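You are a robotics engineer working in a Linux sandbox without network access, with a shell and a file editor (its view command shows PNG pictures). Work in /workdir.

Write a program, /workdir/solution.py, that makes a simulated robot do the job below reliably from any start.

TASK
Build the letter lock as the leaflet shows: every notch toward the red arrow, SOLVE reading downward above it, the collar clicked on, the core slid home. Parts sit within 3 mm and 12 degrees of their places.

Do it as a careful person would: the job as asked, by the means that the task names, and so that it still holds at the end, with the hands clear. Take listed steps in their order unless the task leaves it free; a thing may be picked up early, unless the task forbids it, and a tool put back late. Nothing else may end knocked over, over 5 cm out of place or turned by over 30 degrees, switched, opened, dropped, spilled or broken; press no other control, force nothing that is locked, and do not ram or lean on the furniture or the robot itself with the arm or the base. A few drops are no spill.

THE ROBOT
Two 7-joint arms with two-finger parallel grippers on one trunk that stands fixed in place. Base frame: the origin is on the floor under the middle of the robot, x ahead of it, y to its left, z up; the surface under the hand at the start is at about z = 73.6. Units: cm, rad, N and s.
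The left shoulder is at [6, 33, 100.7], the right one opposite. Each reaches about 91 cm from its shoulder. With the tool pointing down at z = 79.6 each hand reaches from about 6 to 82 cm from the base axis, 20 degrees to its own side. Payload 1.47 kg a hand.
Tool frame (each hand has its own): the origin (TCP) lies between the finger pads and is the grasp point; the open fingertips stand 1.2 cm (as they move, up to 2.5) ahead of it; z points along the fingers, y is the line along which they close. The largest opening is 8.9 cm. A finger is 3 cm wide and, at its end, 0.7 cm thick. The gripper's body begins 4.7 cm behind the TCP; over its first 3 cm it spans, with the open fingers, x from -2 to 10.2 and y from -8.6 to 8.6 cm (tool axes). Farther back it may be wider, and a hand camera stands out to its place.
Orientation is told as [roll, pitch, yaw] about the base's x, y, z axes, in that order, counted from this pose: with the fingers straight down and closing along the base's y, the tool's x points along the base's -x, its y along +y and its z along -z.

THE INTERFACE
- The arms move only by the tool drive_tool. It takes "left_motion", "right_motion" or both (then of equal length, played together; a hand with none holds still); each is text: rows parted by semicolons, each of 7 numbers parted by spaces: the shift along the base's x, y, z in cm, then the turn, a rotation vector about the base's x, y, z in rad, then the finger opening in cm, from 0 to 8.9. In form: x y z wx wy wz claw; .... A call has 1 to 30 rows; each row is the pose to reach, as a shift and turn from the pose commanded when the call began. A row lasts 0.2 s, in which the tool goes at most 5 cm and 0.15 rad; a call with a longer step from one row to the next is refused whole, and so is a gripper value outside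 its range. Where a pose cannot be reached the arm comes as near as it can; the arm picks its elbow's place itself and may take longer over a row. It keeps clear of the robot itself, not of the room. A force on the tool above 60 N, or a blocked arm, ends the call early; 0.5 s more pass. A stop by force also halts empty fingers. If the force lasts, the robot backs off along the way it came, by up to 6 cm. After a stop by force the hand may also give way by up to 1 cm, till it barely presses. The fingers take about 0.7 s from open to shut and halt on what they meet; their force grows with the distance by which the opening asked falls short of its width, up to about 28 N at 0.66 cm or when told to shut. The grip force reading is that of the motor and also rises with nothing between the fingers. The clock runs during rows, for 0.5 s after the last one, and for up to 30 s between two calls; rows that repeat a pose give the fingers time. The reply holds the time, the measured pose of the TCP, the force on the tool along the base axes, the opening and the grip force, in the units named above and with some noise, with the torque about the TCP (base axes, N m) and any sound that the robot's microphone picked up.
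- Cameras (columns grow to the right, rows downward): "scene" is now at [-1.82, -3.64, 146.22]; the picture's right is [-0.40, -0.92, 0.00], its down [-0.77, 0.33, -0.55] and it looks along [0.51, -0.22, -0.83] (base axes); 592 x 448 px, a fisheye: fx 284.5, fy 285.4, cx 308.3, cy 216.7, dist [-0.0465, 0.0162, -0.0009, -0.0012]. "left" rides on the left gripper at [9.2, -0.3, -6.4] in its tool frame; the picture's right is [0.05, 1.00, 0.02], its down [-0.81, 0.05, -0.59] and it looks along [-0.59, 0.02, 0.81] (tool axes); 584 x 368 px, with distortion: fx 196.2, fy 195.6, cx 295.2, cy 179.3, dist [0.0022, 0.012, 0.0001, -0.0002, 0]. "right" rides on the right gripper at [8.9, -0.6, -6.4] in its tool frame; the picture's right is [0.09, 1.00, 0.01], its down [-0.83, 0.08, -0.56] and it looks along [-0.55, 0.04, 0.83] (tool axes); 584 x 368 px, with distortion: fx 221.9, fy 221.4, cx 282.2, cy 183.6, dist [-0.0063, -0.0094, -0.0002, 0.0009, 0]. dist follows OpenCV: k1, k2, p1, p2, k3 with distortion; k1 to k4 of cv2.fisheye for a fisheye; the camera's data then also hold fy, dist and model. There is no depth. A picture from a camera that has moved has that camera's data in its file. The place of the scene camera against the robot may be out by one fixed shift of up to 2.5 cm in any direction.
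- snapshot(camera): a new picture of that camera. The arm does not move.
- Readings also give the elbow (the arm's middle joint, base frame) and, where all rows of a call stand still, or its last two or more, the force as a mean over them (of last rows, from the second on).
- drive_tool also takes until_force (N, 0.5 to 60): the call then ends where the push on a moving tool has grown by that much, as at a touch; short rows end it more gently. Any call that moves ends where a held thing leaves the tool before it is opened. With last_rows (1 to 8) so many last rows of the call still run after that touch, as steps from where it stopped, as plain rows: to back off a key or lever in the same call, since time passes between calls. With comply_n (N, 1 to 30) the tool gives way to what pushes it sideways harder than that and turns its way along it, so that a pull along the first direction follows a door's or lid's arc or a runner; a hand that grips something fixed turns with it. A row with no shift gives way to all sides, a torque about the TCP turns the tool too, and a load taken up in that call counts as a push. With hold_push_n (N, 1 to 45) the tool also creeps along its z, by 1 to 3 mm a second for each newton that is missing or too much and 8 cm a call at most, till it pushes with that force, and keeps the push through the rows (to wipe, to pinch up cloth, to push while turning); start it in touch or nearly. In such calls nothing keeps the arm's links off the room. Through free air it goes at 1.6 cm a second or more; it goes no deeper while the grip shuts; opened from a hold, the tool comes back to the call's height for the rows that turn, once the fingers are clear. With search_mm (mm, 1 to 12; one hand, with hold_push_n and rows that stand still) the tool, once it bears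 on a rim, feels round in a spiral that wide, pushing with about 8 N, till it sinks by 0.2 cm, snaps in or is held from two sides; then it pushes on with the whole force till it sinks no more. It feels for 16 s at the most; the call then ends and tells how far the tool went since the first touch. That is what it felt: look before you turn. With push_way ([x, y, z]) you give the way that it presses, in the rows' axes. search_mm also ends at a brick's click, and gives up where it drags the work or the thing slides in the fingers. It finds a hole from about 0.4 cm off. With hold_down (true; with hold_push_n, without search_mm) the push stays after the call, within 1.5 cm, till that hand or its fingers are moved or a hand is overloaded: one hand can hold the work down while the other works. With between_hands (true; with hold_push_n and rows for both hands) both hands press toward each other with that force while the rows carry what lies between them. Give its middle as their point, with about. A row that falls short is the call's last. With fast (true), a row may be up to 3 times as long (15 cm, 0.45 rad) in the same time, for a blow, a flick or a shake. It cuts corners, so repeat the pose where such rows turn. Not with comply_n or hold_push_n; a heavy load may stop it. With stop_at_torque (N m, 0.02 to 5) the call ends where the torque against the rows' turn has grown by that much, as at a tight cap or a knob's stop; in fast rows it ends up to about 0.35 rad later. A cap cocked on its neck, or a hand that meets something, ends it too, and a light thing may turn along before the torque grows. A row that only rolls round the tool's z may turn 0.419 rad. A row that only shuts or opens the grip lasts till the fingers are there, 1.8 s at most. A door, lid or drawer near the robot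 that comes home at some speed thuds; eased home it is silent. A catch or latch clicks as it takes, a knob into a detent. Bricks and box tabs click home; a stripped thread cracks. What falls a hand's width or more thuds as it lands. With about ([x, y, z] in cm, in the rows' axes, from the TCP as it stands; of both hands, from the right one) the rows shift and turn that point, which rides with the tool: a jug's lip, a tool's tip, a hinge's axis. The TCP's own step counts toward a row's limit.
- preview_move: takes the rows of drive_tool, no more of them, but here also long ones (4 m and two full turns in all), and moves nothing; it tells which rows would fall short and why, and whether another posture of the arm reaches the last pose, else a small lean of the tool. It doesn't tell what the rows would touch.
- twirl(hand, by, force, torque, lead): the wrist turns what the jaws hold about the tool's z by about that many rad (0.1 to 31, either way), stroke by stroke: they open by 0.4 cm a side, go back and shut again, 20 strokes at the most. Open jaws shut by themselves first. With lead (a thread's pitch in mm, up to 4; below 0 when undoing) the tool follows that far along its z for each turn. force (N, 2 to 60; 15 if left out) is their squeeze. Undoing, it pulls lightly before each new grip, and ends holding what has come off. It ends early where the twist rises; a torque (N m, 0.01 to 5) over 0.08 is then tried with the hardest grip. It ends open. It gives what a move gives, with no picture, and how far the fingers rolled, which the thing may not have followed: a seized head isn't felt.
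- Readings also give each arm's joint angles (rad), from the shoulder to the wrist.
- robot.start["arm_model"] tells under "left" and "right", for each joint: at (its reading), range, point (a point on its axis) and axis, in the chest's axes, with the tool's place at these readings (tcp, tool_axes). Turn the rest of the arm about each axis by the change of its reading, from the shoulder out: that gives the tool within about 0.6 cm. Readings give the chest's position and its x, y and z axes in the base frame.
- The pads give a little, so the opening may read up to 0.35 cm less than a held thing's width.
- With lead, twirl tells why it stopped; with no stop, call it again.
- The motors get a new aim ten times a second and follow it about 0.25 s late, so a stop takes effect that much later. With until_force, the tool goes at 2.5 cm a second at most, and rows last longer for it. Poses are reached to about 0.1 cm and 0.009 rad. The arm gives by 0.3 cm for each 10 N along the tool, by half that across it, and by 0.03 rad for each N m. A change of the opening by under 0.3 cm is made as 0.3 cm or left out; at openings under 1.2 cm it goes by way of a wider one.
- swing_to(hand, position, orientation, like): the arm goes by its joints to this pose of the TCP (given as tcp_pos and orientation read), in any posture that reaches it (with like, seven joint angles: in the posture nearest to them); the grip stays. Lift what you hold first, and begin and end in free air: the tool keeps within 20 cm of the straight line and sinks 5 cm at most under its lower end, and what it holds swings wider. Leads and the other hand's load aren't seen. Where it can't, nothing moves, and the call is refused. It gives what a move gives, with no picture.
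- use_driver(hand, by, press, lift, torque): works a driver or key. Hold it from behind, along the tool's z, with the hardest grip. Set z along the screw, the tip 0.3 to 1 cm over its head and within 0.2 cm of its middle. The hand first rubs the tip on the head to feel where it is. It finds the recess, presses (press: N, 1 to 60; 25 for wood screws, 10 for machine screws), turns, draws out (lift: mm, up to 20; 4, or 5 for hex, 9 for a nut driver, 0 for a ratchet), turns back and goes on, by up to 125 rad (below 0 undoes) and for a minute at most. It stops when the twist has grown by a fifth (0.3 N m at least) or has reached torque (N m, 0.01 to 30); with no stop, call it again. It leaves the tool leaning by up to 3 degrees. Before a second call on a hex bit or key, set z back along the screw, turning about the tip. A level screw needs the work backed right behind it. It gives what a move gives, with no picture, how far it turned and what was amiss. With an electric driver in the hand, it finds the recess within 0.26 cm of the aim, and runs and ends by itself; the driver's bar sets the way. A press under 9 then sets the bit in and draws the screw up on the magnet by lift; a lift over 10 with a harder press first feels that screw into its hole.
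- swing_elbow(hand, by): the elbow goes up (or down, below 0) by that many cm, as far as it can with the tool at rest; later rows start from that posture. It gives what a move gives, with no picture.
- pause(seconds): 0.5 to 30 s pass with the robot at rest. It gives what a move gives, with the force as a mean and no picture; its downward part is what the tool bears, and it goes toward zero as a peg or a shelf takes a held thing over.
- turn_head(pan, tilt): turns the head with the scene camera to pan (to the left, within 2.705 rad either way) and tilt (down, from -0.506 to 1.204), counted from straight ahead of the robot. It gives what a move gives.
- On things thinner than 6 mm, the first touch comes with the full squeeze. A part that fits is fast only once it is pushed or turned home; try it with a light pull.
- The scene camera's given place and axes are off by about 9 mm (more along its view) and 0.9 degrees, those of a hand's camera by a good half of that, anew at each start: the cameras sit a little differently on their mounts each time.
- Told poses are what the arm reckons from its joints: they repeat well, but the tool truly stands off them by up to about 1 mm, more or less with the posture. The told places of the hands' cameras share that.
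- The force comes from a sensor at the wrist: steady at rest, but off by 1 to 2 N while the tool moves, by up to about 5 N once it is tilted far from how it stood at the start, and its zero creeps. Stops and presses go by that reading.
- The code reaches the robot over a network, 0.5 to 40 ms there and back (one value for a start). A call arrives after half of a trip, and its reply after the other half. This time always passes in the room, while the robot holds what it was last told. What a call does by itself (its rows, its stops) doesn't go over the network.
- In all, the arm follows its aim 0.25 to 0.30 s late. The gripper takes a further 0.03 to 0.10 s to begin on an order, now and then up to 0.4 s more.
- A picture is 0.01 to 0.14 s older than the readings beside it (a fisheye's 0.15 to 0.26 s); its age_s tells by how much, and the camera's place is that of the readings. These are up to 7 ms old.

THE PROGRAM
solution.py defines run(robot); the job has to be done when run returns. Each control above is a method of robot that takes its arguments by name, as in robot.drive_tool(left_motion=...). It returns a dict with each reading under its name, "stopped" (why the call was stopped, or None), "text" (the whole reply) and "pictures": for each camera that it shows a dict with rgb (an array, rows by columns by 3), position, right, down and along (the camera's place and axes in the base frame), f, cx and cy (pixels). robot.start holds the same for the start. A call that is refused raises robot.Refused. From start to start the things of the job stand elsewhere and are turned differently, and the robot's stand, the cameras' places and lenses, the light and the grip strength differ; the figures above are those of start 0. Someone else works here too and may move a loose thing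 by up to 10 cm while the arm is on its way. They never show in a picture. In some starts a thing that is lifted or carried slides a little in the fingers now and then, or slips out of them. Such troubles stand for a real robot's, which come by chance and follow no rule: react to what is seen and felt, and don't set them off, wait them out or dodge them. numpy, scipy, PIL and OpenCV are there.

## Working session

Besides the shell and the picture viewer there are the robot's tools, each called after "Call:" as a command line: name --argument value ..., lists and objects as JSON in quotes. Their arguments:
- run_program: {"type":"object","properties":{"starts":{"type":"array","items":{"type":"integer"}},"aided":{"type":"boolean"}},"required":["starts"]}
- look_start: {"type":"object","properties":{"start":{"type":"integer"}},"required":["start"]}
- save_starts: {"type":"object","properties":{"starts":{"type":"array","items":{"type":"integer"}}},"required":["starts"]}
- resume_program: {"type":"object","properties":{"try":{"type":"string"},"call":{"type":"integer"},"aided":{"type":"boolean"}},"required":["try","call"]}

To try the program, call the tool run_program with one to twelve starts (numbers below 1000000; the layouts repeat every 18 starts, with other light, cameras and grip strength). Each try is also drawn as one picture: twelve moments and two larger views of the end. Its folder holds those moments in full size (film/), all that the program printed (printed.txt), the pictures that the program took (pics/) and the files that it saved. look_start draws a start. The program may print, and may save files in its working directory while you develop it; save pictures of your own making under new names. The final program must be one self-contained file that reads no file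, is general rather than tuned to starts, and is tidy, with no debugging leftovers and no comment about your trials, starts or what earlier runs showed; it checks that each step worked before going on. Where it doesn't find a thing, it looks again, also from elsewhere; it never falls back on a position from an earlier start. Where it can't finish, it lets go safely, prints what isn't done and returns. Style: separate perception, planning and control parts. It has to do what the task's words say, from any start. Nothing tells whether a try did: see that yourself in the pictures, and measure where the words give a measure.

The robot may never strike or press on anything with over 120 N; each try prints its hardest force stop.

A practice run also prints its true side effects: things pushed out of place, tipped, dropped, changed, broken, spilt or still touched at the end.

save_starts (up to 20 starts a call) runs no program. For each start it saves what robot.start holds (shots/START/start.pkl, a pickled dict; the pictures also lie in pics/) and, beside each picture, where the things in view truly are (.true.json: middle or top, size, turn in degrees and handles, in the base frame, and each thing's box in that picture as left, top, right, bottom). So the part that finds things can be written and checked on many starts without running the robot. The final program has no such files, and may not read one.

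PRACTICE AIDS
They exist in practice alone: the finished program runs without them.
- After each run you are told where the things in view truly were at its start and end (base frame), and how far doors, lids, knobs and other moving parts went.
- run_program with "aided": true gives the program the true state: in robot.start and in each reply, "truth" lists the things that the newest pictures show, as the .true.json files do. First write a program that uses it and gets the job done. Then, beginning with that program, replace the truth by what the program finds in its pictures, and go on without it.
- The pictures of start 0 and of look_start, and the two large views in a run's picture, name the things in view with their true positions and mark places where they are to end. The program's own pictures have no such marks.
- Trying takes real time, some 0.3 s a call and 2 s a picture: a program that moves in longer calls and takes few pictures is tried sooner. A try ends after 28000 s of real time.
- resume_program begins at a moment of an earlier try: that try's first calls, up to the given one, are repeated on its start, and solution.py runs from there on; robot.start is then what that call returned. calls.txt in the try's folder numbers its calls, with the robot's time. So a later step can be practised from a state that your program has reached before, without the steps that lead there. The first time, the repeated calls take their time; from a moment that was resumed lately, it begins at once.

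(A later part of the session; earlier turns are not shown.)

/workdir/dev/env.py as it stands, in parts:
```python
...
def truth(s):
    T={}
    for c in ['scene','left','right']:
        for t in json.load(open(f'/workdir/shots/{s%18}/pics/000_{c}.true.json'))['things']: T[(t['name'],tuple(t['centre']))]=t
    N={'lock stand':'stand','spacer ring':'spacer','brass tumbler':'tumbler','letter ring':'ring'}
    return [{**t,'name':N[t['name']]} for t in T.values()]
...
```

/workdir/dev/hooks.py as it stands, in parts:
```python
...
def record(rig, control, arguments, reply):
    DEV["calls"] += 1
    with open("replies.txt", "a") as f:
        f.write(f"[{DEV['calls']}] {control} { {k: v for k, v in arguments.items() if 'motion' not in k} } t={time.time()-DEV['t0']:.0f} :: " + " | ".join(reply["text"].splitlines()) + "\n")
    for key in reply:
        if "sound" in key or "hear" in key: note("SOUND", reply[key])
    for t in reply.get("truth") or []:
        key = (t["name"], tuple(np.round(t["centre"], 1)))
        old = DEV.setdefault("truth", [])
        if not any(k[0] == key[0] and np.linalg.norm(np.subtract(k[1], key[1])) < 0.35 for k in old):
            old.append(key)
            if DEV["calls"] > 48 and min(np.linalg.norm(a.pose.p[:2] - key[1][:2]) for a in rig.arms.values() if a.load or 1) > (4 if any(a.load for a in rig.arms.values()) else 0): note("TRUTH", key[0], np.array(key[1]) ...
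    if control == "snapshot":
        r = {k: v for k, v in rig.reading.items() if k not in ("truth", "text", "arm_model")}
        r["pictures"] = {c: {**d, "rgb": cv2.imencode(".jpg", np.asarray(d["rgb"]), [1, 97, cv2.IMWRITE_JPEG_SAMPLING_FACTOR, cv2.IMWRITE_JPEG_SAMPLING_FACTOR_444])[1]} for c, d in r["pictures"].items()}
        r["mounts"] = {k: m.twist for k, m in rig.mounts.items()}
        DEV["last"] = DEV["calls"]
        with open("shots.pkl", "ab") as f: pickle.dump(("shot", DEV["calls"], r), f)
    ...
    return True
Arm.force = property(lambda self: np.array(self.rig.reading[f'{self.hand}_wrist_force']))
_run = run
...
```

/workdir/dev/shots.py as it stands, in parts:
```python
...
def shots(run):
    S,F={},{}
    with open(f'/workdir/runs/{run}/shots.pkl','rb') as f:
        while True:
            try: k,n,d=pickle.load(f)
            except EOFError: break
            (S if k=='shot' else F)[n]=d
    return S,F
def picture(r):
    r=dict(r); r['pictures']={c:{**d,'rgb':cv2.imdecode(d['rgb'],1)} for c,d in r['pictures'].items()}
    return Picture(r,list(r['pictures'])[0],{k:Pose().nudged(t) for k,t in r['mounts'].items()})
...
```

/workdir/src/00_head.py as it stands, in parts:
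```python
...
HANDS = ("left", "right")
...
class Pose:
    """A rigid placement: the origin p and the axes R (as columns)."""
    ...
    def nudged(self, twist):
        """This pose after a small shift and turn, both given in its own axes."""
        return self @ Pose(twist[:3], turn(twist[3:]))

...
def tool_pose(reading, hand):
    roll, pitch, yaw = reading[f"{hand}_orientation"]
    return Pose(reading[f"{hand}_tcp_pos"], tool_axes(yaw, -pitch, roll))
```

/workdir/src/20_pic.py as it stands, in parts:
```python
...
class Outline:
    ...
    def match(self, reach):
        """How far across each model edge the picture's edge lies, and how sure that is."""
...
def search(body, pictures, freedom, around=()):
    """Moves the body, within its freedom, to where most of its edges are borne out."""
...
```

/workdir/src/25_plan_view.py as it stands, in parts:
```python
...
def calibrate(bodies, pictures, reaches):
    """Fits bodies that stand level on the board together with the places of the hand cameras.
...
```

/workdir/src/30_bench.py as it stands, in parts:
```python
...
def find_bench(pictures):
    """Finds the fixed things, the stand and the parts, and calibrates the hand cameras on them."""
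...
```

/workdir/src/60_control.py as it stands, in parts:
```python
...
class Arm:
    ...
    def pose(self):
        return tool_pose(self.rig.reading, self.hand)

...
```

```bash
cd /workdir; rm -f .gitignore; mkdir -p bak && cp -r src bak/015
for s in 1 8 14 15; do echo "=== $s"; grep -B4 -A3 -E "TROUBLE" runs/015_start$s/log.txt | cut -c1-170; done
```

```text
=== 1
[602]   held [ 0.02   0.06   0.001  0.01   0.002 -0.013] 0.325
[602]   stand [ 0.006 -0.01  -0.013] -0.002 0.519
[604]  CAUGHT [-0.07   0.064  0.553 -0.001  0.002  0.033] mouth 10.818 slide 0.000 [ 0.2 -2.7 -0.2]
[607]   held [ 0.037 -0.129  0.021 -0.013 -0.005 -0.004] 0.220
[607] TROUBLE core the core does not show between the fingers
[651]   stand [ 0.058 -0.149  0.111] 0.001 0.522
[651] survey 0 of 1 [47.309  6.836 75.511] 0.961
[651]  lay down [42.387 -9.043 75.55 ]
=== 8
[97] ring E right letter ring [ 58.223 -25.971  74.648] tilt 0.000 grip [0.524 0.54 ] 1.300
[103]   clarity 0.703 0.000
[103]   seen [ 0.017  0.038  0.025 -0.    -0.001 -0.002] 0.673
[106]   gap 0.024 force [-0.1  0.   0.1] grip 16.800
[109] TROUBLE ring E swing_to was refused: it found no way there; nothing moved
[152]   stand [ 0.039  0.051 -0.058] -0.004 0.577
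[152] survey 14 of 15 [62.987 -9.48  74.653] 0.987
[152]  lay down [45.922  2.91  74.648]
--
[166]   clarity 0.513 0.000
[166]   seen [-0.028 -0.032  0.033  0.002  0.    -0.004] 0.669
[169]   gap 0.024 force [-0.1  0.3 -0.1] grip 16.800
[173] TRUTH letter ring [ 76.8 -12.   75.2] -128.000 180
[173] TROUBLE ring E the letter ring is not between the fingers
[213]   stand [-0.006 -0.005  0.028] -0.001 0.571
[213] survey 15 of 15 [62.982 -9.485 74.681] 0.987
[213] ring E right letter ring [ 67.482 -36.198  74.665] tilt 0.001 grip [-0.524 -0.75 ] 1.300
--
[619] core right core [ 49.404 -12.713  74.59 ] tilt 0.004 grip [-1.833 -0.   ] 1.300
[625]   seen [-0.027  0.023 -0.007 -0.001  0.001 -1.818] 0.452
[625] core right core [ 49.414 -12.679  74.582] tilt 0.005 grip [-1.047 -0.   ] 1.300
[631]   seen [ 0.017  0.001 -0.003  0.002  0.001 -0.551] 0.498
[631] TROUBLE core the core looks different each time
[675]   stand [-0.043  0.06   0.004] 0.006 0.528
[675] survey 1 of 1 [62.919 -9.466 74.67 ] 0.987
[675] core right core [ 49.453 -12.729  74.683] tilt 0.000 grip [-1.833 -0.   ] 1.300
=== 14
[51]   seen [-0.004 -0.012  0.017 -0.    -0.001 -0.005] 0.694
[52] TRUTH spacer ring [56.6 11.2 76.6] 17.000 0
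[53] TRUTH spacer ring [57.3  5.  76.6] 19.000 0
[54]   gap -0.694 force [-0.4  0.5  2.8] grip 0.100
[55] TROUBLE spacer 1 the spacer is not between the fingers
[99]   stand [0.021 0.03  0.012] 0.002 0.541
[99] survey 17 of 17 [43.23  -3.319 76.268] 0.981
[99] spacer 1 left spacer [43.627 15.637 76.278] tilt 0.000 grip [-2.356 -0.   ] 1.300
--
[288]   stand [ 0.025 -0.002 -0.027] -0.001 0.581
[288]   placed [ 0.002  0.006  0.006 -0.003  0.003  0.001] 0.556 0.556
[288] tumbler 3 right tumbler [44.867  7.477 76.277] tilt 0.001 grip [ 1.571 -0.   ] 1.300
[295]   seen [-0.099 -0.178  0.006  0.    -0.     0.012] 0.703
[297] TROUBLE tumbler 3 the right hand did not arrive (stopped in row 6 (right hand): the force on the tool changed by as much as was asked; the commanded pose now lies o
[341]   stand [-0.061 -0.107 -0.114] -0.003 0.475
[341] survey 10 of 10 [43.177 -3.296 76.178] 0.981
[341] tumbler 3 left tumbler [44.877  7.463 76.284] tilt 0.000 grip [-0.524 -0.   ] 1.300
=== 15
[156]   placed [-0.013  0.031  0.011 -0.003  0.001  0.014] 0.551 0.551
[156] tumbler 2 left tumbler [43.891 16.35  76.026] tilt 0.000 grip [-1.571 -0.   ] 1.300
[161] TRUTH brass tumbler [34.1 16.6 76.6] -44.000 0
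[162]   seen [ 0.969  0.023 -0.023  0.002 -0.     0.167] 0.010
[162] TROUBLE tumbler 2 the tumbler is no longer where it was
[206]   stand [ 0.08  -0.028  0.023] 0.001 0.551
[206] survey 13 of 13 [45.325 -9.32  76.006] 0.945
[206] tumbler 2 right tumbler [34.019 16.618 76.037] tilt 0.001 grip [ 0.524 -0.   ] 1.300
--
[546]   seen [ 0.05   0.038  0.019  0.002 -0.002 -0.01 ] 0.461
[549]   gap -0.015 force [ 0.5 -0.1  0.3] grip 23.800
[551]  lay down [42.455  5.789 76.026]
[556]   held [-0.036 -0.095  0.063  0.001  0.009  2.166] 0.494
[557] TROUBLE core the left hand did not arrive (out of reach)
[598]   stand [-0.061  0.068 -0.049] 0.002 0.538
[598] survey 0 of 1 [45.304 -9.316 75.97 ] 0.945
[598]  lay down [39.698  5.124 76.026]
```

```bash
cd /workdir && cat > dev/sum.py <<'E'
"""sum.py RUN : per-start digest"""
import sys,glob,re
for d in sorted(glob.glob(f'/workdir/runs/{sys.argv[1]}*'),key=lambda d:int(d.split('start')[-1])):
    print('==',d.split('/')[-1]); cur=''
    for l in open(d+'/log.txt'):
        m=re.match(r'\[\d+\] (\w+(?: \w)?) (left|right) .*grip \[(.*)\]',l)
        if m: cur=f'{m[1]} {m[2][0]} {m[3].split()[1]}'
        if re.search('CAUGHT|TROUBLE|TRUTH|NOT SEATED|SOUND|lay down|FLIP'+('|'+sys.argv[2] if len(sys.argv)>2 else ''),l): print(f'{cur:18}',re.sub(r' +',' ',l.strip())[:140])
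E
python3 dev/sum.py 015 pressed | grep -v "TROUBLE\|TRUTH\|lay down"
```

```text
== 015_start1
spacer 1 l -0.     [65] CAUGHT [-0.071 0.101 10.839 0. -0. -0.005] mouth 10.818 slide 4.227 [-0.1 -2.5 0.3]
spacer 1 l -0.     [70] CAUGHT [-0.06 0.11 10.817 0.002 0.005 -0.001] mouth 10.818 slide 4.227 [ 1.8 -2.5 0.8]
spacer 1 l -0.     [75] CAUGHT [-0.015 -0.001 10.972 0.006 0.006 0.003] mouth 10.818 slide 4.227 [ 1.3 -2.1 0.2]
spacer 1 l -0.     [80] CAUGHT [-0.103 0.168 10.52 0.005 0.005 -0.002] mouth 10.818 slide 4.131 [ 1. -1.6 -0.3]
spacer 1 l -0.     [85] CAUGHT [-0.011 0.139 10.871 -0.002 0.001 0.001] mouth 10.818 slide 4.227 [ 1.2 -1.3 0.2]
spacer 1 l -0.     [90] CAUGHT [-0.066 -0.026 10.97 0.001 0.001 -0. ] mouth 10.818 slide 4.227 [-0.3 -1.2 0.3]
spacer 1 l -0.     [95] CAUGHT [ 0.133 -0.138 11.045 -0.004 -0.001 -0.002] mouth 10.818 slide 4.227 [-0.7 -0.5 0.2]
spacer 2 l -0.     [187] CAUGHT [-0.118 0.091 8.789 0.003 0.004 -0.002] mouth 8.896 slide 2.210 [ 0.7 -3.3 -0.6]
spacer 2 l -0.     [192] CAUGHT [-0.061 0.119 8.325 0. -0.002 -0.001] mouth 8.896 slide 2.210 [-0.1 -2. 0.6]
spacer 2 l -0.     [197] CAUGHT [-0.032 0.046 8.819 0.006 0.003 -0.003] mouth 8.896 slide 2.210 [ 0.7 -3.3 0.5]
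tumbler 4 l -0.    [392] CAUGHT [-0.109 0.095 4.072 -0. 0.004 -0.004] mouth 4.294 slide 0.000 [-0.4 -1.6 -0.4]
tumbler 4 l -0.    [397] CAUGHT [-0.105 0.065 4.186 0.003 0.007 -0. ] mouth 4.294 slide 0.000 [ 0.4 -1.5 -0.1]
tumbler 4 l -0.    [402] CAUGHT [-0.073 0.04 4.318 0.007 0.009 0. ] mouth 4.294 slide 0.000 [ 1.6 -2.7 0.5]
spacer 5 l -0.     [460] CAUGHT [-0.042 0.1 2.671 0.003 -0.004 0. ] mouth 3.132 slide 0.000 [ 0.3 -2.5 0.3]
spacer 5 l -0.     [465] CAUGHT [-0.062 0.108 2.616 -0.002 -0. -0.001] mouth 3.132 slide 0.000 [-0.1 -2.2 0.5]
collar r -0.       [560] pressed 18 [ 0.069 0.059 -0.645] [-0.3 -0.1 1. ]
collar r -0.       [562] SOUND snap
collar r -0.       [562] pressed 34 [ 0.109 0.019 -0.775] [-0.3 -0.3 -0.5]
core l -0.         [594] CAUGHT [-0.041 0.03 6.567 -0.001 -0.001 -0.001] mouth 10.818 slide 0.000 [-0.4 -1.6 -0.3]
core l -0.         [599] CAUGHT [-0.059 0.073 6.679 0.004 0. 0. ] mouth 10.818 slide 0.000 [-0.3 -2. 0.1]
core l -0.         [604] CAUGHT [-0.07 0.064 0.553 -0.001 0.002 0.033] mouth 10.818 slide 0.000 [ 0.2 -2.7 -0.2]
core l -0.         [680] CAUGHT [-0.036 0.03 5.789 -0.005 -0.003 -0. ] mouth 10.818 slide 0.000 [ 1.3 -2.6 -3.1]
core l -0.         [685] CAUGHT [-0.13 -0.041 4.638 -0.003 0.002 -0.002] mouth 10.818 slide 0.000 [ 1.5 -1.6 -0.9]
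core l -0.         [690] CAUGHT [-0.093 -0.023 4.767 -0.001 0.001 0.034] mouth 10.818 slide 0.000 [ 1.2 -2.1 -1.7]
core l -0.         [695] CAUGHT [-0.057 0.095 3.904 0.002 0. -0.034] mouth 10.818 slide 0.000 [ 0.8 -2.3 -1.7]
core l -0.         [700] CAUGHT [-0.025 -0.005 3.796 -0.001 -0.003 0.034] mouth 10.818 slide 0.000 [ 0.2 -1.3 -0.1]
core l -0.         [705] CAUGHT [-0.045 0.078 1.372 0.002 -0.001 -0.035] mouth 10.818 slide 0.000 [ 0.5 -2.1 -0.3]
core l -0.         [710] CAUGHT [-0.041 -0.132 2.133 -0.007 0.003 0.066] mouth 10.818 slide 0.000 [-0.4 -0.5 0.2]
== 015_start8
collar r -0.       [599] SOUND snap
collar r -0.       [599] pressed 18 [ 0.027 0.067 -0.703] [-0.1 -0.7 0.5]
== 015_start14
spacer 1 l -0.     [119] CAUGHT [ 0.049 0.073 9.049 -0.002 -0. -0.001] mouth 11.045 slide 4.512 [-1. -0.7 -0.2]
collar l -0.       [587] SOUND snap
collar l -0.       [587] pressed 18 [ 0.022 -0.057 -0.732] [-0.3 0.7 1.7]
== 015_start15
spacer 2 l -0.     [146] CAUGHT [-0.021 0.043 7.324 0.002 -0.005 0.002] mouth 8.754 slide 2.080 [ 1. 0.2 -0.1]
ring V r 0.54      [252] CAUGHT [-0.05 0.009 1.252 0.003 -0.001 -0.003] mouth 1.087 slide 0.000 [ 0.1 -0.8 0.1]
spacer 3 r -0.     [283] CAUGHT [ 0.005 0.088 6.428 -0.002 0.002 -0.001] mouth 6.863 slide 0.189 [ 0.8 -0.5 -0.7]
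collar r -0.       [531] SOUND snap
collar r -0.       [531] pressed 18 [ 0.087 0.058 -0.727] [-0.9 0.3 0.8]
```

```bash
cd /workdir && cat > dev/rep.py <<'E'
"""rep.py RUN hand from to"""
import sys,re
run,h,a,b=sys.argv[1],sys.argv[2],int(sys.argv[3]),int(sys.argv[4])
L={}
for l in open(f'/workdir/runs/{run}/log.txt'):
    m=re.match(r'\[(\d+)\]',l)
    if m: L.setdefault(int(m[1]),[]).append(re.sub(r' +',' ',l.strip())[:150])
for l in open(f'/workdir/runs/{run}/replies.txt'):
    n=int(l[1:l.index(']')])
    if a<=n<=b:
        parts=l.strip().split(' | ')
        if 'snapshot' not in parts[0]: print(re.sub(r"[{}']|until_| t=.*|hand.*",'',parts[0].split('::')[0])[:30].ljust(28),*(p.split(': ')[1].replace(', ',' ') for p in parts if p.startswith((h+'_tcp',h+'_ori',h+'_wrist_f',h+'_finger'))),*(p[:18] for p in parts if p.startswith('stopped')))
        for x in L.get(n,[]): print('     ',x)
E
python3 dev/rep.py 015_start1 left 54 104; grep "gap " runs/015_start*/log.txt | awk '{print $1,$NF}' | cut -c10-17,27- | awk -F'/' '{print $1}' | uniq -c >/dev/null; for s in 1 8 14 15; do grep -m1 "gap " runs/015_start$s/log.txt; done
```

```text
[54] drive_tool              [32.97 7.47 77.85] [0.002 0.0 2.829] [-0.3 -0.4 -0.3] 5.18
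      [54] gap -0.005 force [-0.3 -0.4 -0.3] grip 20.200
[55] drive_tool              [32.97 7.47 77.85] [0.002 0.0 2.829] [-0.4 -0.5 -0.3] 5.18
[56] drive_tool force: 12.0  [32.96 7.48 79.83] [0.002 0.0 2.829] [-0.6 -0.4 -0.4] 5.18
[57] drive_tool              [32.89 7.48 95.12] [0.0 0.0 2.831] [-0.6 -0.4 -0.3] 5.18
[58] swing_to                [47.44 6.65 95.32] [0.002 0.007 2.285] [0.0 -0.6 -0.5] 5.18
[59] pause seconds: 0.5      [47.46 6.66 95.3] [0.002 0.005 2.284] [0.0 -0.5 -0.4] 5.18
      [60] held [-0.012 -0.004 0.019 -0.008 -0.007 0.013] 0.523
      [60] stand [-0.079 0.22 -0.154] 0.001 0.571
[61] drive_tool force: 4.0   [47.32 6.92 92.62] [-0.004 0.011 2.267] [-0.1 -0.7 -0.4] 5.18
[62] pause seconds: 0.5      [47.31 6.91 92.63] [-0.004 0.011 2.267] [-0.2 -0.7 -0.4] 5.18
      [63] held [-0.003 0.032 0.048 0.001 0.002 -0.004] 0.535
      [63] stand [-0. 0.041 0.047] -0.001 0.574
[64] drive_tool              [47.32 6.98 92.03] [-0.002 0.009 2.269] [-0.4 -0.7 0.3] 5.18
[65] drive_tool force: 4.0   [47.39 6.85 91.75] [0.003 0.01 2.267] [-0.1 -2.5 0.3] 5.18 stopped in row 6 (
      [65] CAUGHT [-0.071 0.101 10.839 0. -0. -0.005] mouth 10.818 slide 4.227 [-0.1 -2.5 0.3]
[66] drive_tool              [47.36 6.95 92.54] [0.003 0.009 2.269] [-0.6 -0.7 0.0] 5.18
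[67] pause seconds: 0.5      [47.36 6.93 92.55] [0.003 0.009 2.269] [-0.6 -0.6 -0.2] 5.18
      [68] held [-0.017 -0.032 0.003 0.006 0.008 0.003] 0.529
      [68] stand [-0.044 0.028 0.024] -0.001 0.553
[69] drive_tool              [47.27 6.92 92.07] [0.002 -0.003 2.269] [-0.5 -0.7 0.0] 5.18
[70] drive_tool force: 4.0   [47.32 6.83 91.75] [0.002 0.005 2.267] [1.8 -2.5 0.8] 5.18 stopped in row 6 (
      [70] CAUGHT [-0.06 0.11 10.817 0.002 0.005 -0.001] mouth 10.818 slide 4.227 [ 1.8 -2.5 0.8]
[71] drive_tool              [47.24 6.96 92.5] [0.002 0.0 2.269] [-0.7 -0.8 -0.1] 5.18
[72] pause seconds: 0.5      [47.24 6.94 92.53] [0.002 0.002 2.269] [-0.4 -1.0 0.0] 5.18
      [73] held [-0.003 0.012 0.002 0.002 0.003 0.002] 0.540
      [73] stand [-0.006 -0.01 -0.012] -0.002 0.558
[74] drive_tool              [47.2 6.99 92.07] [0.007 -0.004 2.267] [-0.2 -0.4 -0.3] 5.18
[75] drive_tool force: 4.0   [47.28 6.95 91.89] [0.005 0.005 2.267] [1.3 -2.1 0.2] 5.18 stopped in row 6 (
      [75] CAUGHT [-0.015 -0.001 10.972 0.006 0.006 0.003] mouth 10.818 slide 4.227 [ 1.3 -2.1 0.2]
[76] drive_tool              [47.2 7.05 92.66] [0.005 -0.009 2.267] [-0.5 -0.9 -0.1] 5.18
[77] pause seconds: 0.5      [47.2 7.02 92.68] [0.005 -0.007 2.267] [-0.5 -0.7 -0.2] 5.18
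      [78] held [-0.009 0.014 -0.044 0.012 0.012 -0.004] 0.508
      [78] stand [ 0.006 0.012 -0.022] 0.000 0.563
[79] drive_tool              [47.39 6.85 91.98] [0.005 -0.019 2.267] [-0.5 -0.3 -0.5] 5.18
[80] drive_tool force: 4.0   [47.38 6.77 91.46] [0.005 -0.014 2.267] [1.0 -1.6 -0.3] 5.18 stopped in row 7 (
      [80] CAUGHT [-0.103 0.168 10.52 0.005 0.005 -0.002] mouth 10.818 slide 4.131 [ 1. -1.6 -0.3]
[81] drive_tool              [47.36 6.84 92.36] [0.004 -0.024 2.265] [-0.9 -0.4 -0.4] 5.18
[82] pause seconds: 0.5      [47.36 6.85 92.31] [0.005 -0.024 2.265] [-0.8 -0.5 -0.4] 5.18
      [83] held [ 0.052 0.014 0.028 -0.001 -0. 0.003] 0.517
      [83] stand [-0.021 -0.012 0.018] -0.001 0.542
[84] drive_tool              [47.23 6.83 92.13] [0.005 -0.024 2.265] [-0.6 -0.5 -0.3] 5.18
[85] drive_tool force: 4.0   [47.33 6.79 91.8] [0.004 -0.021 2.266] [1.2 -1.3 0.2] 5.18 stopped in row 7 (
      [85] CAUGHT [-0.011 0.139 10.871 -0.002 0.001 0.001] mouth 10.818 slide 4.227 [ 1.2 -1.3 0.2]
[86] drive_tool              [47.23 6.94 92.55] [0.004 -0.021 2.266] [-0.6 -0.5 -0.1] 5.18
[87] pause seconds: 0.5      [47.24 6.93 92.53] [0.004 -0.021 2.266] [-0.6 -0.5 -0.3] 5.18
      [88] held [-0.041 -0.009 0.002 0.003 0.001 -0. ] 0.514
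      [88] stand [0.013 0.015 0.013] 0.001 0.571
[89] drive_tool              [47.37 7.05 91.97] [0.004 -0.021 2.266] [-0.8 -0.5 0.2] 5.18
[90] drive_tool force: 4.0   [47.37 6.96 91.91] [0.004 -0.021 2.266] [-0.3 -1.2 0.3] 5.18 stopped in row 4 (
      [90] CAUGHT [-0.066 -0.026 10.97 0.001 0.001 -0. ] mouth 10.818 slide 4.227 [-0.3 -1.2 0.3]
[91] drive_tool              [47.38 7.01 92.75] [0.004 -0.021 2.266] [-0.4 -0.7 -0.5] 5.18
[92] pause seconds: 0.5      [47.37 7.01 92.71] [0.004 -0.021 2.266] [-0.5 -0.7 -0.7] 5.18
      [93] held [-0.012 -0.007 0. 0.005 0.008 -0.001] 0.515
      [93] stand [ 0.013 0.002 -0.015] 0.000 0.556
[94] drive_tool              [47.17 7.06 92.1] [0.006 -0.033 2.267] [-0.5 -0.2 -0.7] 5.18
[95] drive_tool force: 4.0   [47.2 7.06 91.97] [0.004 -0.035 2.265] [-0.7 -0.5 0.2] 5.18 stopped in row 3 (
      [95] CAUGHT [ 0.133 -0.138 11.045 -0.004 -0.001 -0.002] mouth 10.818 slide 4.227 [-0.7 -0.5 0.2]
[96] drive_tool              [47.16 7.06 92.82] [0.004 -0.035 2.265] [-0.4 -0.9 -0.2] 5.18
[97] pause seconds: 0.5      [47.18 7.05 92.8] [0.004 -0.035 2.265] [-0.3 -0.9 -0.4] 5.18
      [98] held [-0.003 0.009 0.01 0.009 0.007 -0.003] 0.502
      [98] stand [-0.02 0.005 0.008] -0.000 0.564
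[99] drive_tool              [47.44 6.74 92.1] [0.004 -0.046 2.267] [-0.6 -0.8 -0.1] 5.18
[100] drive_tool force: 4.0  [47.42 6.74 91.06] [0.004 -0.046 2.266] [-0.1 -0.7 0.1] 5.18
[101] drive_tool force: 4.0  [47.46 6.74 85.81] [0.004 -0.046 2.266] [-0.1 -0.8 0.1] 5.18
[102] drive_tool force: 4.0  [47.43 6.75 85.1] [0.004 -0.046 2.266] [-0.2 -0.8 0.1] 5.18
      [102] fed [-0.127 0.148 4.178 -0.003 -0.001 -0.004] mouth 10.818 slide 4.227 [-0.2 -0.8 0.1]
[103] drive_tool             [47.43 6.75 85.09] [0.004 -0.046 2.266] [-0.1 -0.5 0.0] 6.21
      [103] TRUTH spacer ring [47.4 6.7 79.2] -94.000 0
[104] drive_tool             [47.41 6.81 93.24] [0.004 -0.046 2.267] [-0.8 -0.7 -0.4] 6.21
[54]   gap -0.005 force [-0.3 -0.4 -0.3] grip 20.200
[54]   gap -0.007 force [0.1 0.2 0.3] grip 18.700
[54]   gap -0.694 force [-0.4  0.5  2.8] grip 0.100
[54]   gap 0.028 force [-0.2 -0.1 -0.4] grip 23.800
```

```bash
cd /workdir && SZ=600 python3 dev/shots.py 015_start1 63 63f && python3 - <<'E'
exec(open('/workdir/dev/shots.py').read())
for s in (1,8,14,15):
    S,F=shots(f'015_start{s}'); r=S[max(S)]
    st=[t for t in truth(s) if t['name']=='stand'][0]
    print(s,r['mounts']['left'],r['mounts']['right'],st['centre'],st['size'],st['foot_top_z'],[l.strip() for l in open(f'/workdir/runs/015_start{s}/log.txt') if 'survey' in l][0])
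E
```

```text
1 [ 0.038 -0.293 -0.351  0.003  0.006  0.003] [-0.11   0.004  0.132 -0.008 -0.004 -0.009] [47.5, 6.6, 82.7] [12.5, 11.6, 14.2] [75.6, 89.8] [46] survey 17 of 17 [47.41   6.672 75.55 ] 0.961
8 [-0.2   -0.116 -0.372 -0.002  0.     0.009] [ 0.369 -0.171 -0.429  0.002 -0.005  0.002] [63.0, -9.5, 81.9] [12.9, 11.9, 14.6] [74.6, 89.2] [46] survey 17 of 17 [62.956 -9.49  74.648] 0.987
14 [-0.376 -0.537  0.701  0.005 -0.003 -0.006] [-0.336  0.033 -0.561 -0.003 -0.01  -0.004] [43.3, -3.3, 83.5] [12.8, 11.8, 14.5] [76.2, 90.7] [46] survey 17 of 17 [43.209 -3.349 76.256] 0.981
15 [ 0.41   0.086  0.123 -0.005  0.003  0.005] [ 0.611  0.226  1.134 -0.003  0.006  0.008] [45.4, -9.3, 83.0] [12.3, 11.4, 13.9] [76.0, 90.0] [46] survey 17 of 17 [45.317 -9.328 76.026] 0.945
```

View /tmp/a.png

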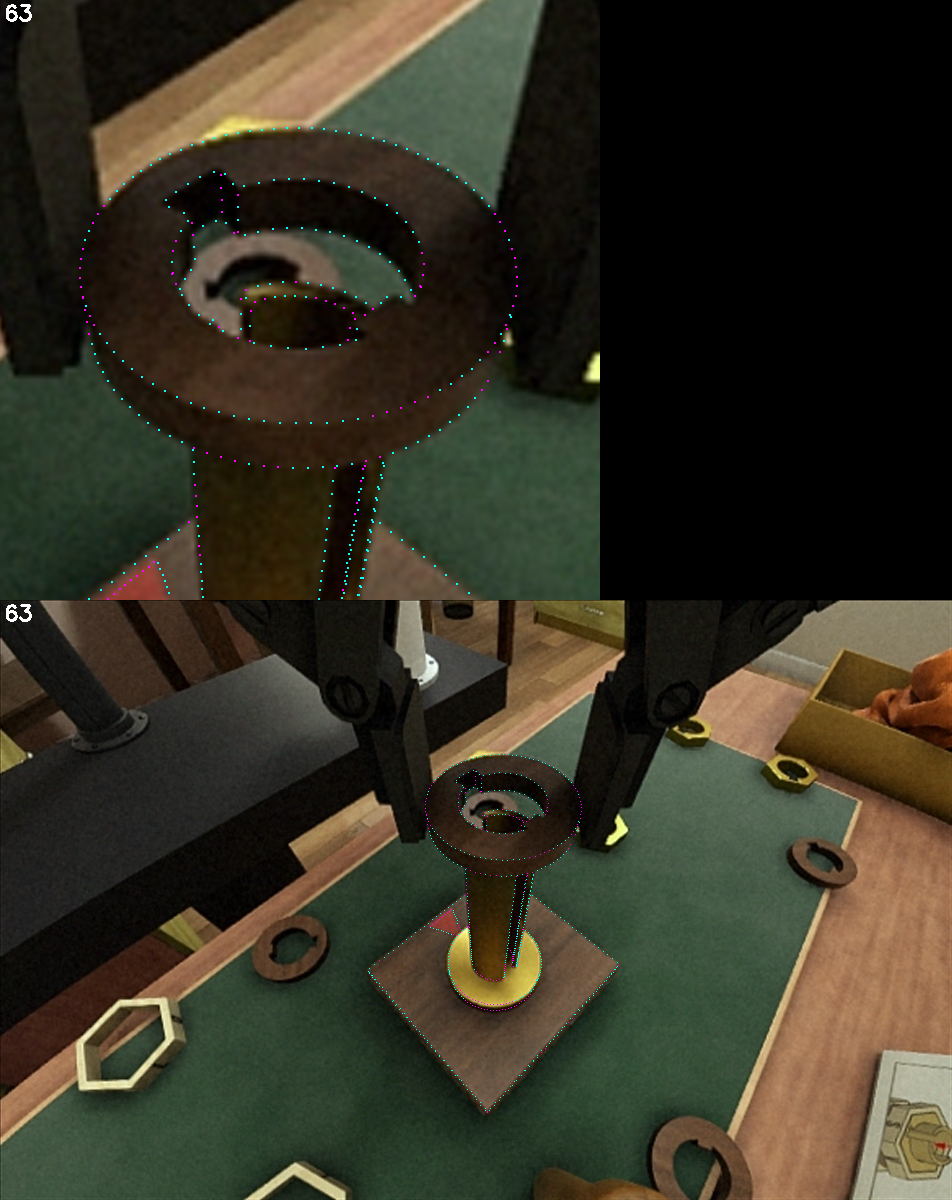

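```bash
cd /workdir && cat > dev/feeds.py <<'E'
exec(open('/workdir/dev/shots.py').read())
import re
def replies(run):
    R={}
    for l in open(f'/workdir/runs/{run}/replies.txt'):
        n=int(l[1:l.index(']')]); d={}
        for p in l.strip().split(':: ')[1].split(' | '):
            k,_,v=p.partition(': ')
            if k.endswith(('tcp_pos','orientation','wrist_force')): d[k]=json.loads(v)
        R[n]=d
    return R
def feeds(run):
    """per successful feed: name, hand, picture calls with the load, call at the end"""
    out=[]
    for l in open(f'/workdir/runs/{run}/log.txt'):
        m=re.match(r'\[(\d+)\] (\w+(?: \w)?) (left|right) .*grip \[(.*)\]',l); n=int(l[1:l.index(']')])
        if m: cur=dict(name=m[2],hand=m[3],lean=float(m[4].split()[1]),pics=[],caught=0)
        elif '  seen' in l: cur['hover']=n
        elif '  gap' in l: cur['grasp']=n
        elif '  held' in l: cur['pics'].append(n)
        elif 'CAUGHT' in l: cur['caught']+=1
        elif ' fed' in l: cur['end']=n; out.append(cur)
        elif 'placed' in l: cur['after']=n
    return out
E
cat > /tmp/g.py <<'E'
exec(open('/workdir/dev/feeds.py').read())
for s in map(int,sys.argv[1:]):
    run=f'015_start{s}'; S,F=shots(run); fs=feeds(run)
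    mounts={k:Pose().nudged(t) for k,t in S[max(S)]['mounts'].items()}
    def pic(n):
        p=picture(S[n]); p.mounts=mounts; return p
    sv=[pic(n) for n in S if n<=46 and 'scene' not in S[n]['pictures']]
    for k in mounts: mounts[k]=Pose()
    b=find_bench(sv); m0={h:mounts[h] for h in HANDS}
    print(s,'survey',b.stand.pose.p,round(b.scale,4),*(mounts[h].twist*[1,1,1,100,100,100] for h in HANDS))
    # gold: with hover pictures and early close pictures
    hov=[pic(f['hover']) for f in fs[:6]]
    close=[pic(f['after']) for f in fs[:5]]
    B=calibrate([b.board,b.stand],sv+hov+close,(1.5,1,0.8,0.8))
    print(s,'gold  ',B[1].pose.p,round(B[1].scale,4),*(mounts[h].twist*[1,1,1,100,100,100] for h in HANDS),[f['hand'][0] for f in fs[:6]])
E
python3 /tmp/g.py 1 8 & python3 /tmp/g.py 14 15; wait
```

```text
14 survey [43.209 -3.348 76.255] 0.9809 [-0.376 -0.538  0.702  0.496 -0.343 -0.56 ] [-0.335  0.032 -0.561 -0.321 -1.013 -0.44 ]
14 gold   [43.224 -3.288 76.268] 0.981 [-0.368 -0.583  0.674  0.492 -0.329 -0.454] [-0.357  0.023 -0.606 -0.446 -0.979 -0.314] ['l', 'l', 'r', 'r', 'l', 'r']
15 survey [45.318 -9.328 76.025] 0.9454 [ 0.41   0.086  0.123 -0.501  0.333  0.457] [ 0.612  0.226  1.134 -0.257  0.58   0.752]
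15 gold   [45.323 -9.319 76.039] 0.9455 [ 0.412  0.078  0.094 -0.545  0.349  0.468] [ 0.545  0.214  1.1   -0.34   0.697  0.825] ['r', 'r', 'r', 'l', 'r', 'r']
1 survey [47.411  6.672 75.551] 0.9609 [ 0.037 -0.292 -0.356  0.259  0.63   0.251] [-0.113  0.003  0.128 -0.811 -0.426 -0.909]
1 gold   [47.399  6.724 75.506] 0.9611 [ 0.062 -0.359 -0.329  0.24   0.551  0.293] [-0.106  0.015  0.108 -0.772 -0.409 -0.906] ['l', 'l', 'l', 'l', 'l', 'r']
8 survey [62.956 -9.489 74.648] 0.987 [-0.2   -0.117 -0.372 -0.223  0.017  0.859] [ 0.368 -0.17  -0.429  0.25  -0.459  0.18 ]
8 gold   [62.949 -9.501 74.592] 0.9876 [-0.177 -0.112 -0.365 -0.205 -0.084  0.892] [ 0.388 -0.199 -0.402  0.281 -0.487  0.182] ['r', 'r', 'r', 'r', 'l', 'r']
```

```bash
cd /workdir && wc -l src/* dev/*.py && ls runs | tail -20
```

```text
   122 src/00_head.py
   135 src/10_shapes.py
   237 src/20_pic.py
   142 src/25_plan_view.py
   155 src/27_find.py
    45 src/28_letters.py
   177 src/30_bench.py
    67 src/40_kin.py
    52 src/45_room.py
   258 src/50_planner.py
   121 src/60_control.py
   267 src/70_job.py
    24 dev/ba.py
    15 dev/board_test.py
    17 dev/build.py
    48 dev/collect.py
    28 dev/collect0.py
    41 dev/collect2.py
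    23 dev/collect3.py
    27 dev/env.py
    21 dev/exp1.py
    24 dev/feeds.py
   130 dev/find_column_old.py
    30 dev/geo.py
    51 dev/hooks.py
    47 dev/measure.py
    16 dev/mont.py
    40 dev/plan_test.py
    13 dev/rep.py
    21 dev/shapes_par.py
    22 dev/shots.py
     8 dev/sum.py
    17 dev/surv.py
    40 dev/xlib.py
  2481 total
009_start4
009_start5
009_start6
009_start7
009_start8
009_start9
010_start12
010_start13
010_start14
010_start15
010_start16
010_start17
011_start0
012_start0
013_start0
014_start0
015_start1
015_start14
015_start15
015_start8
```

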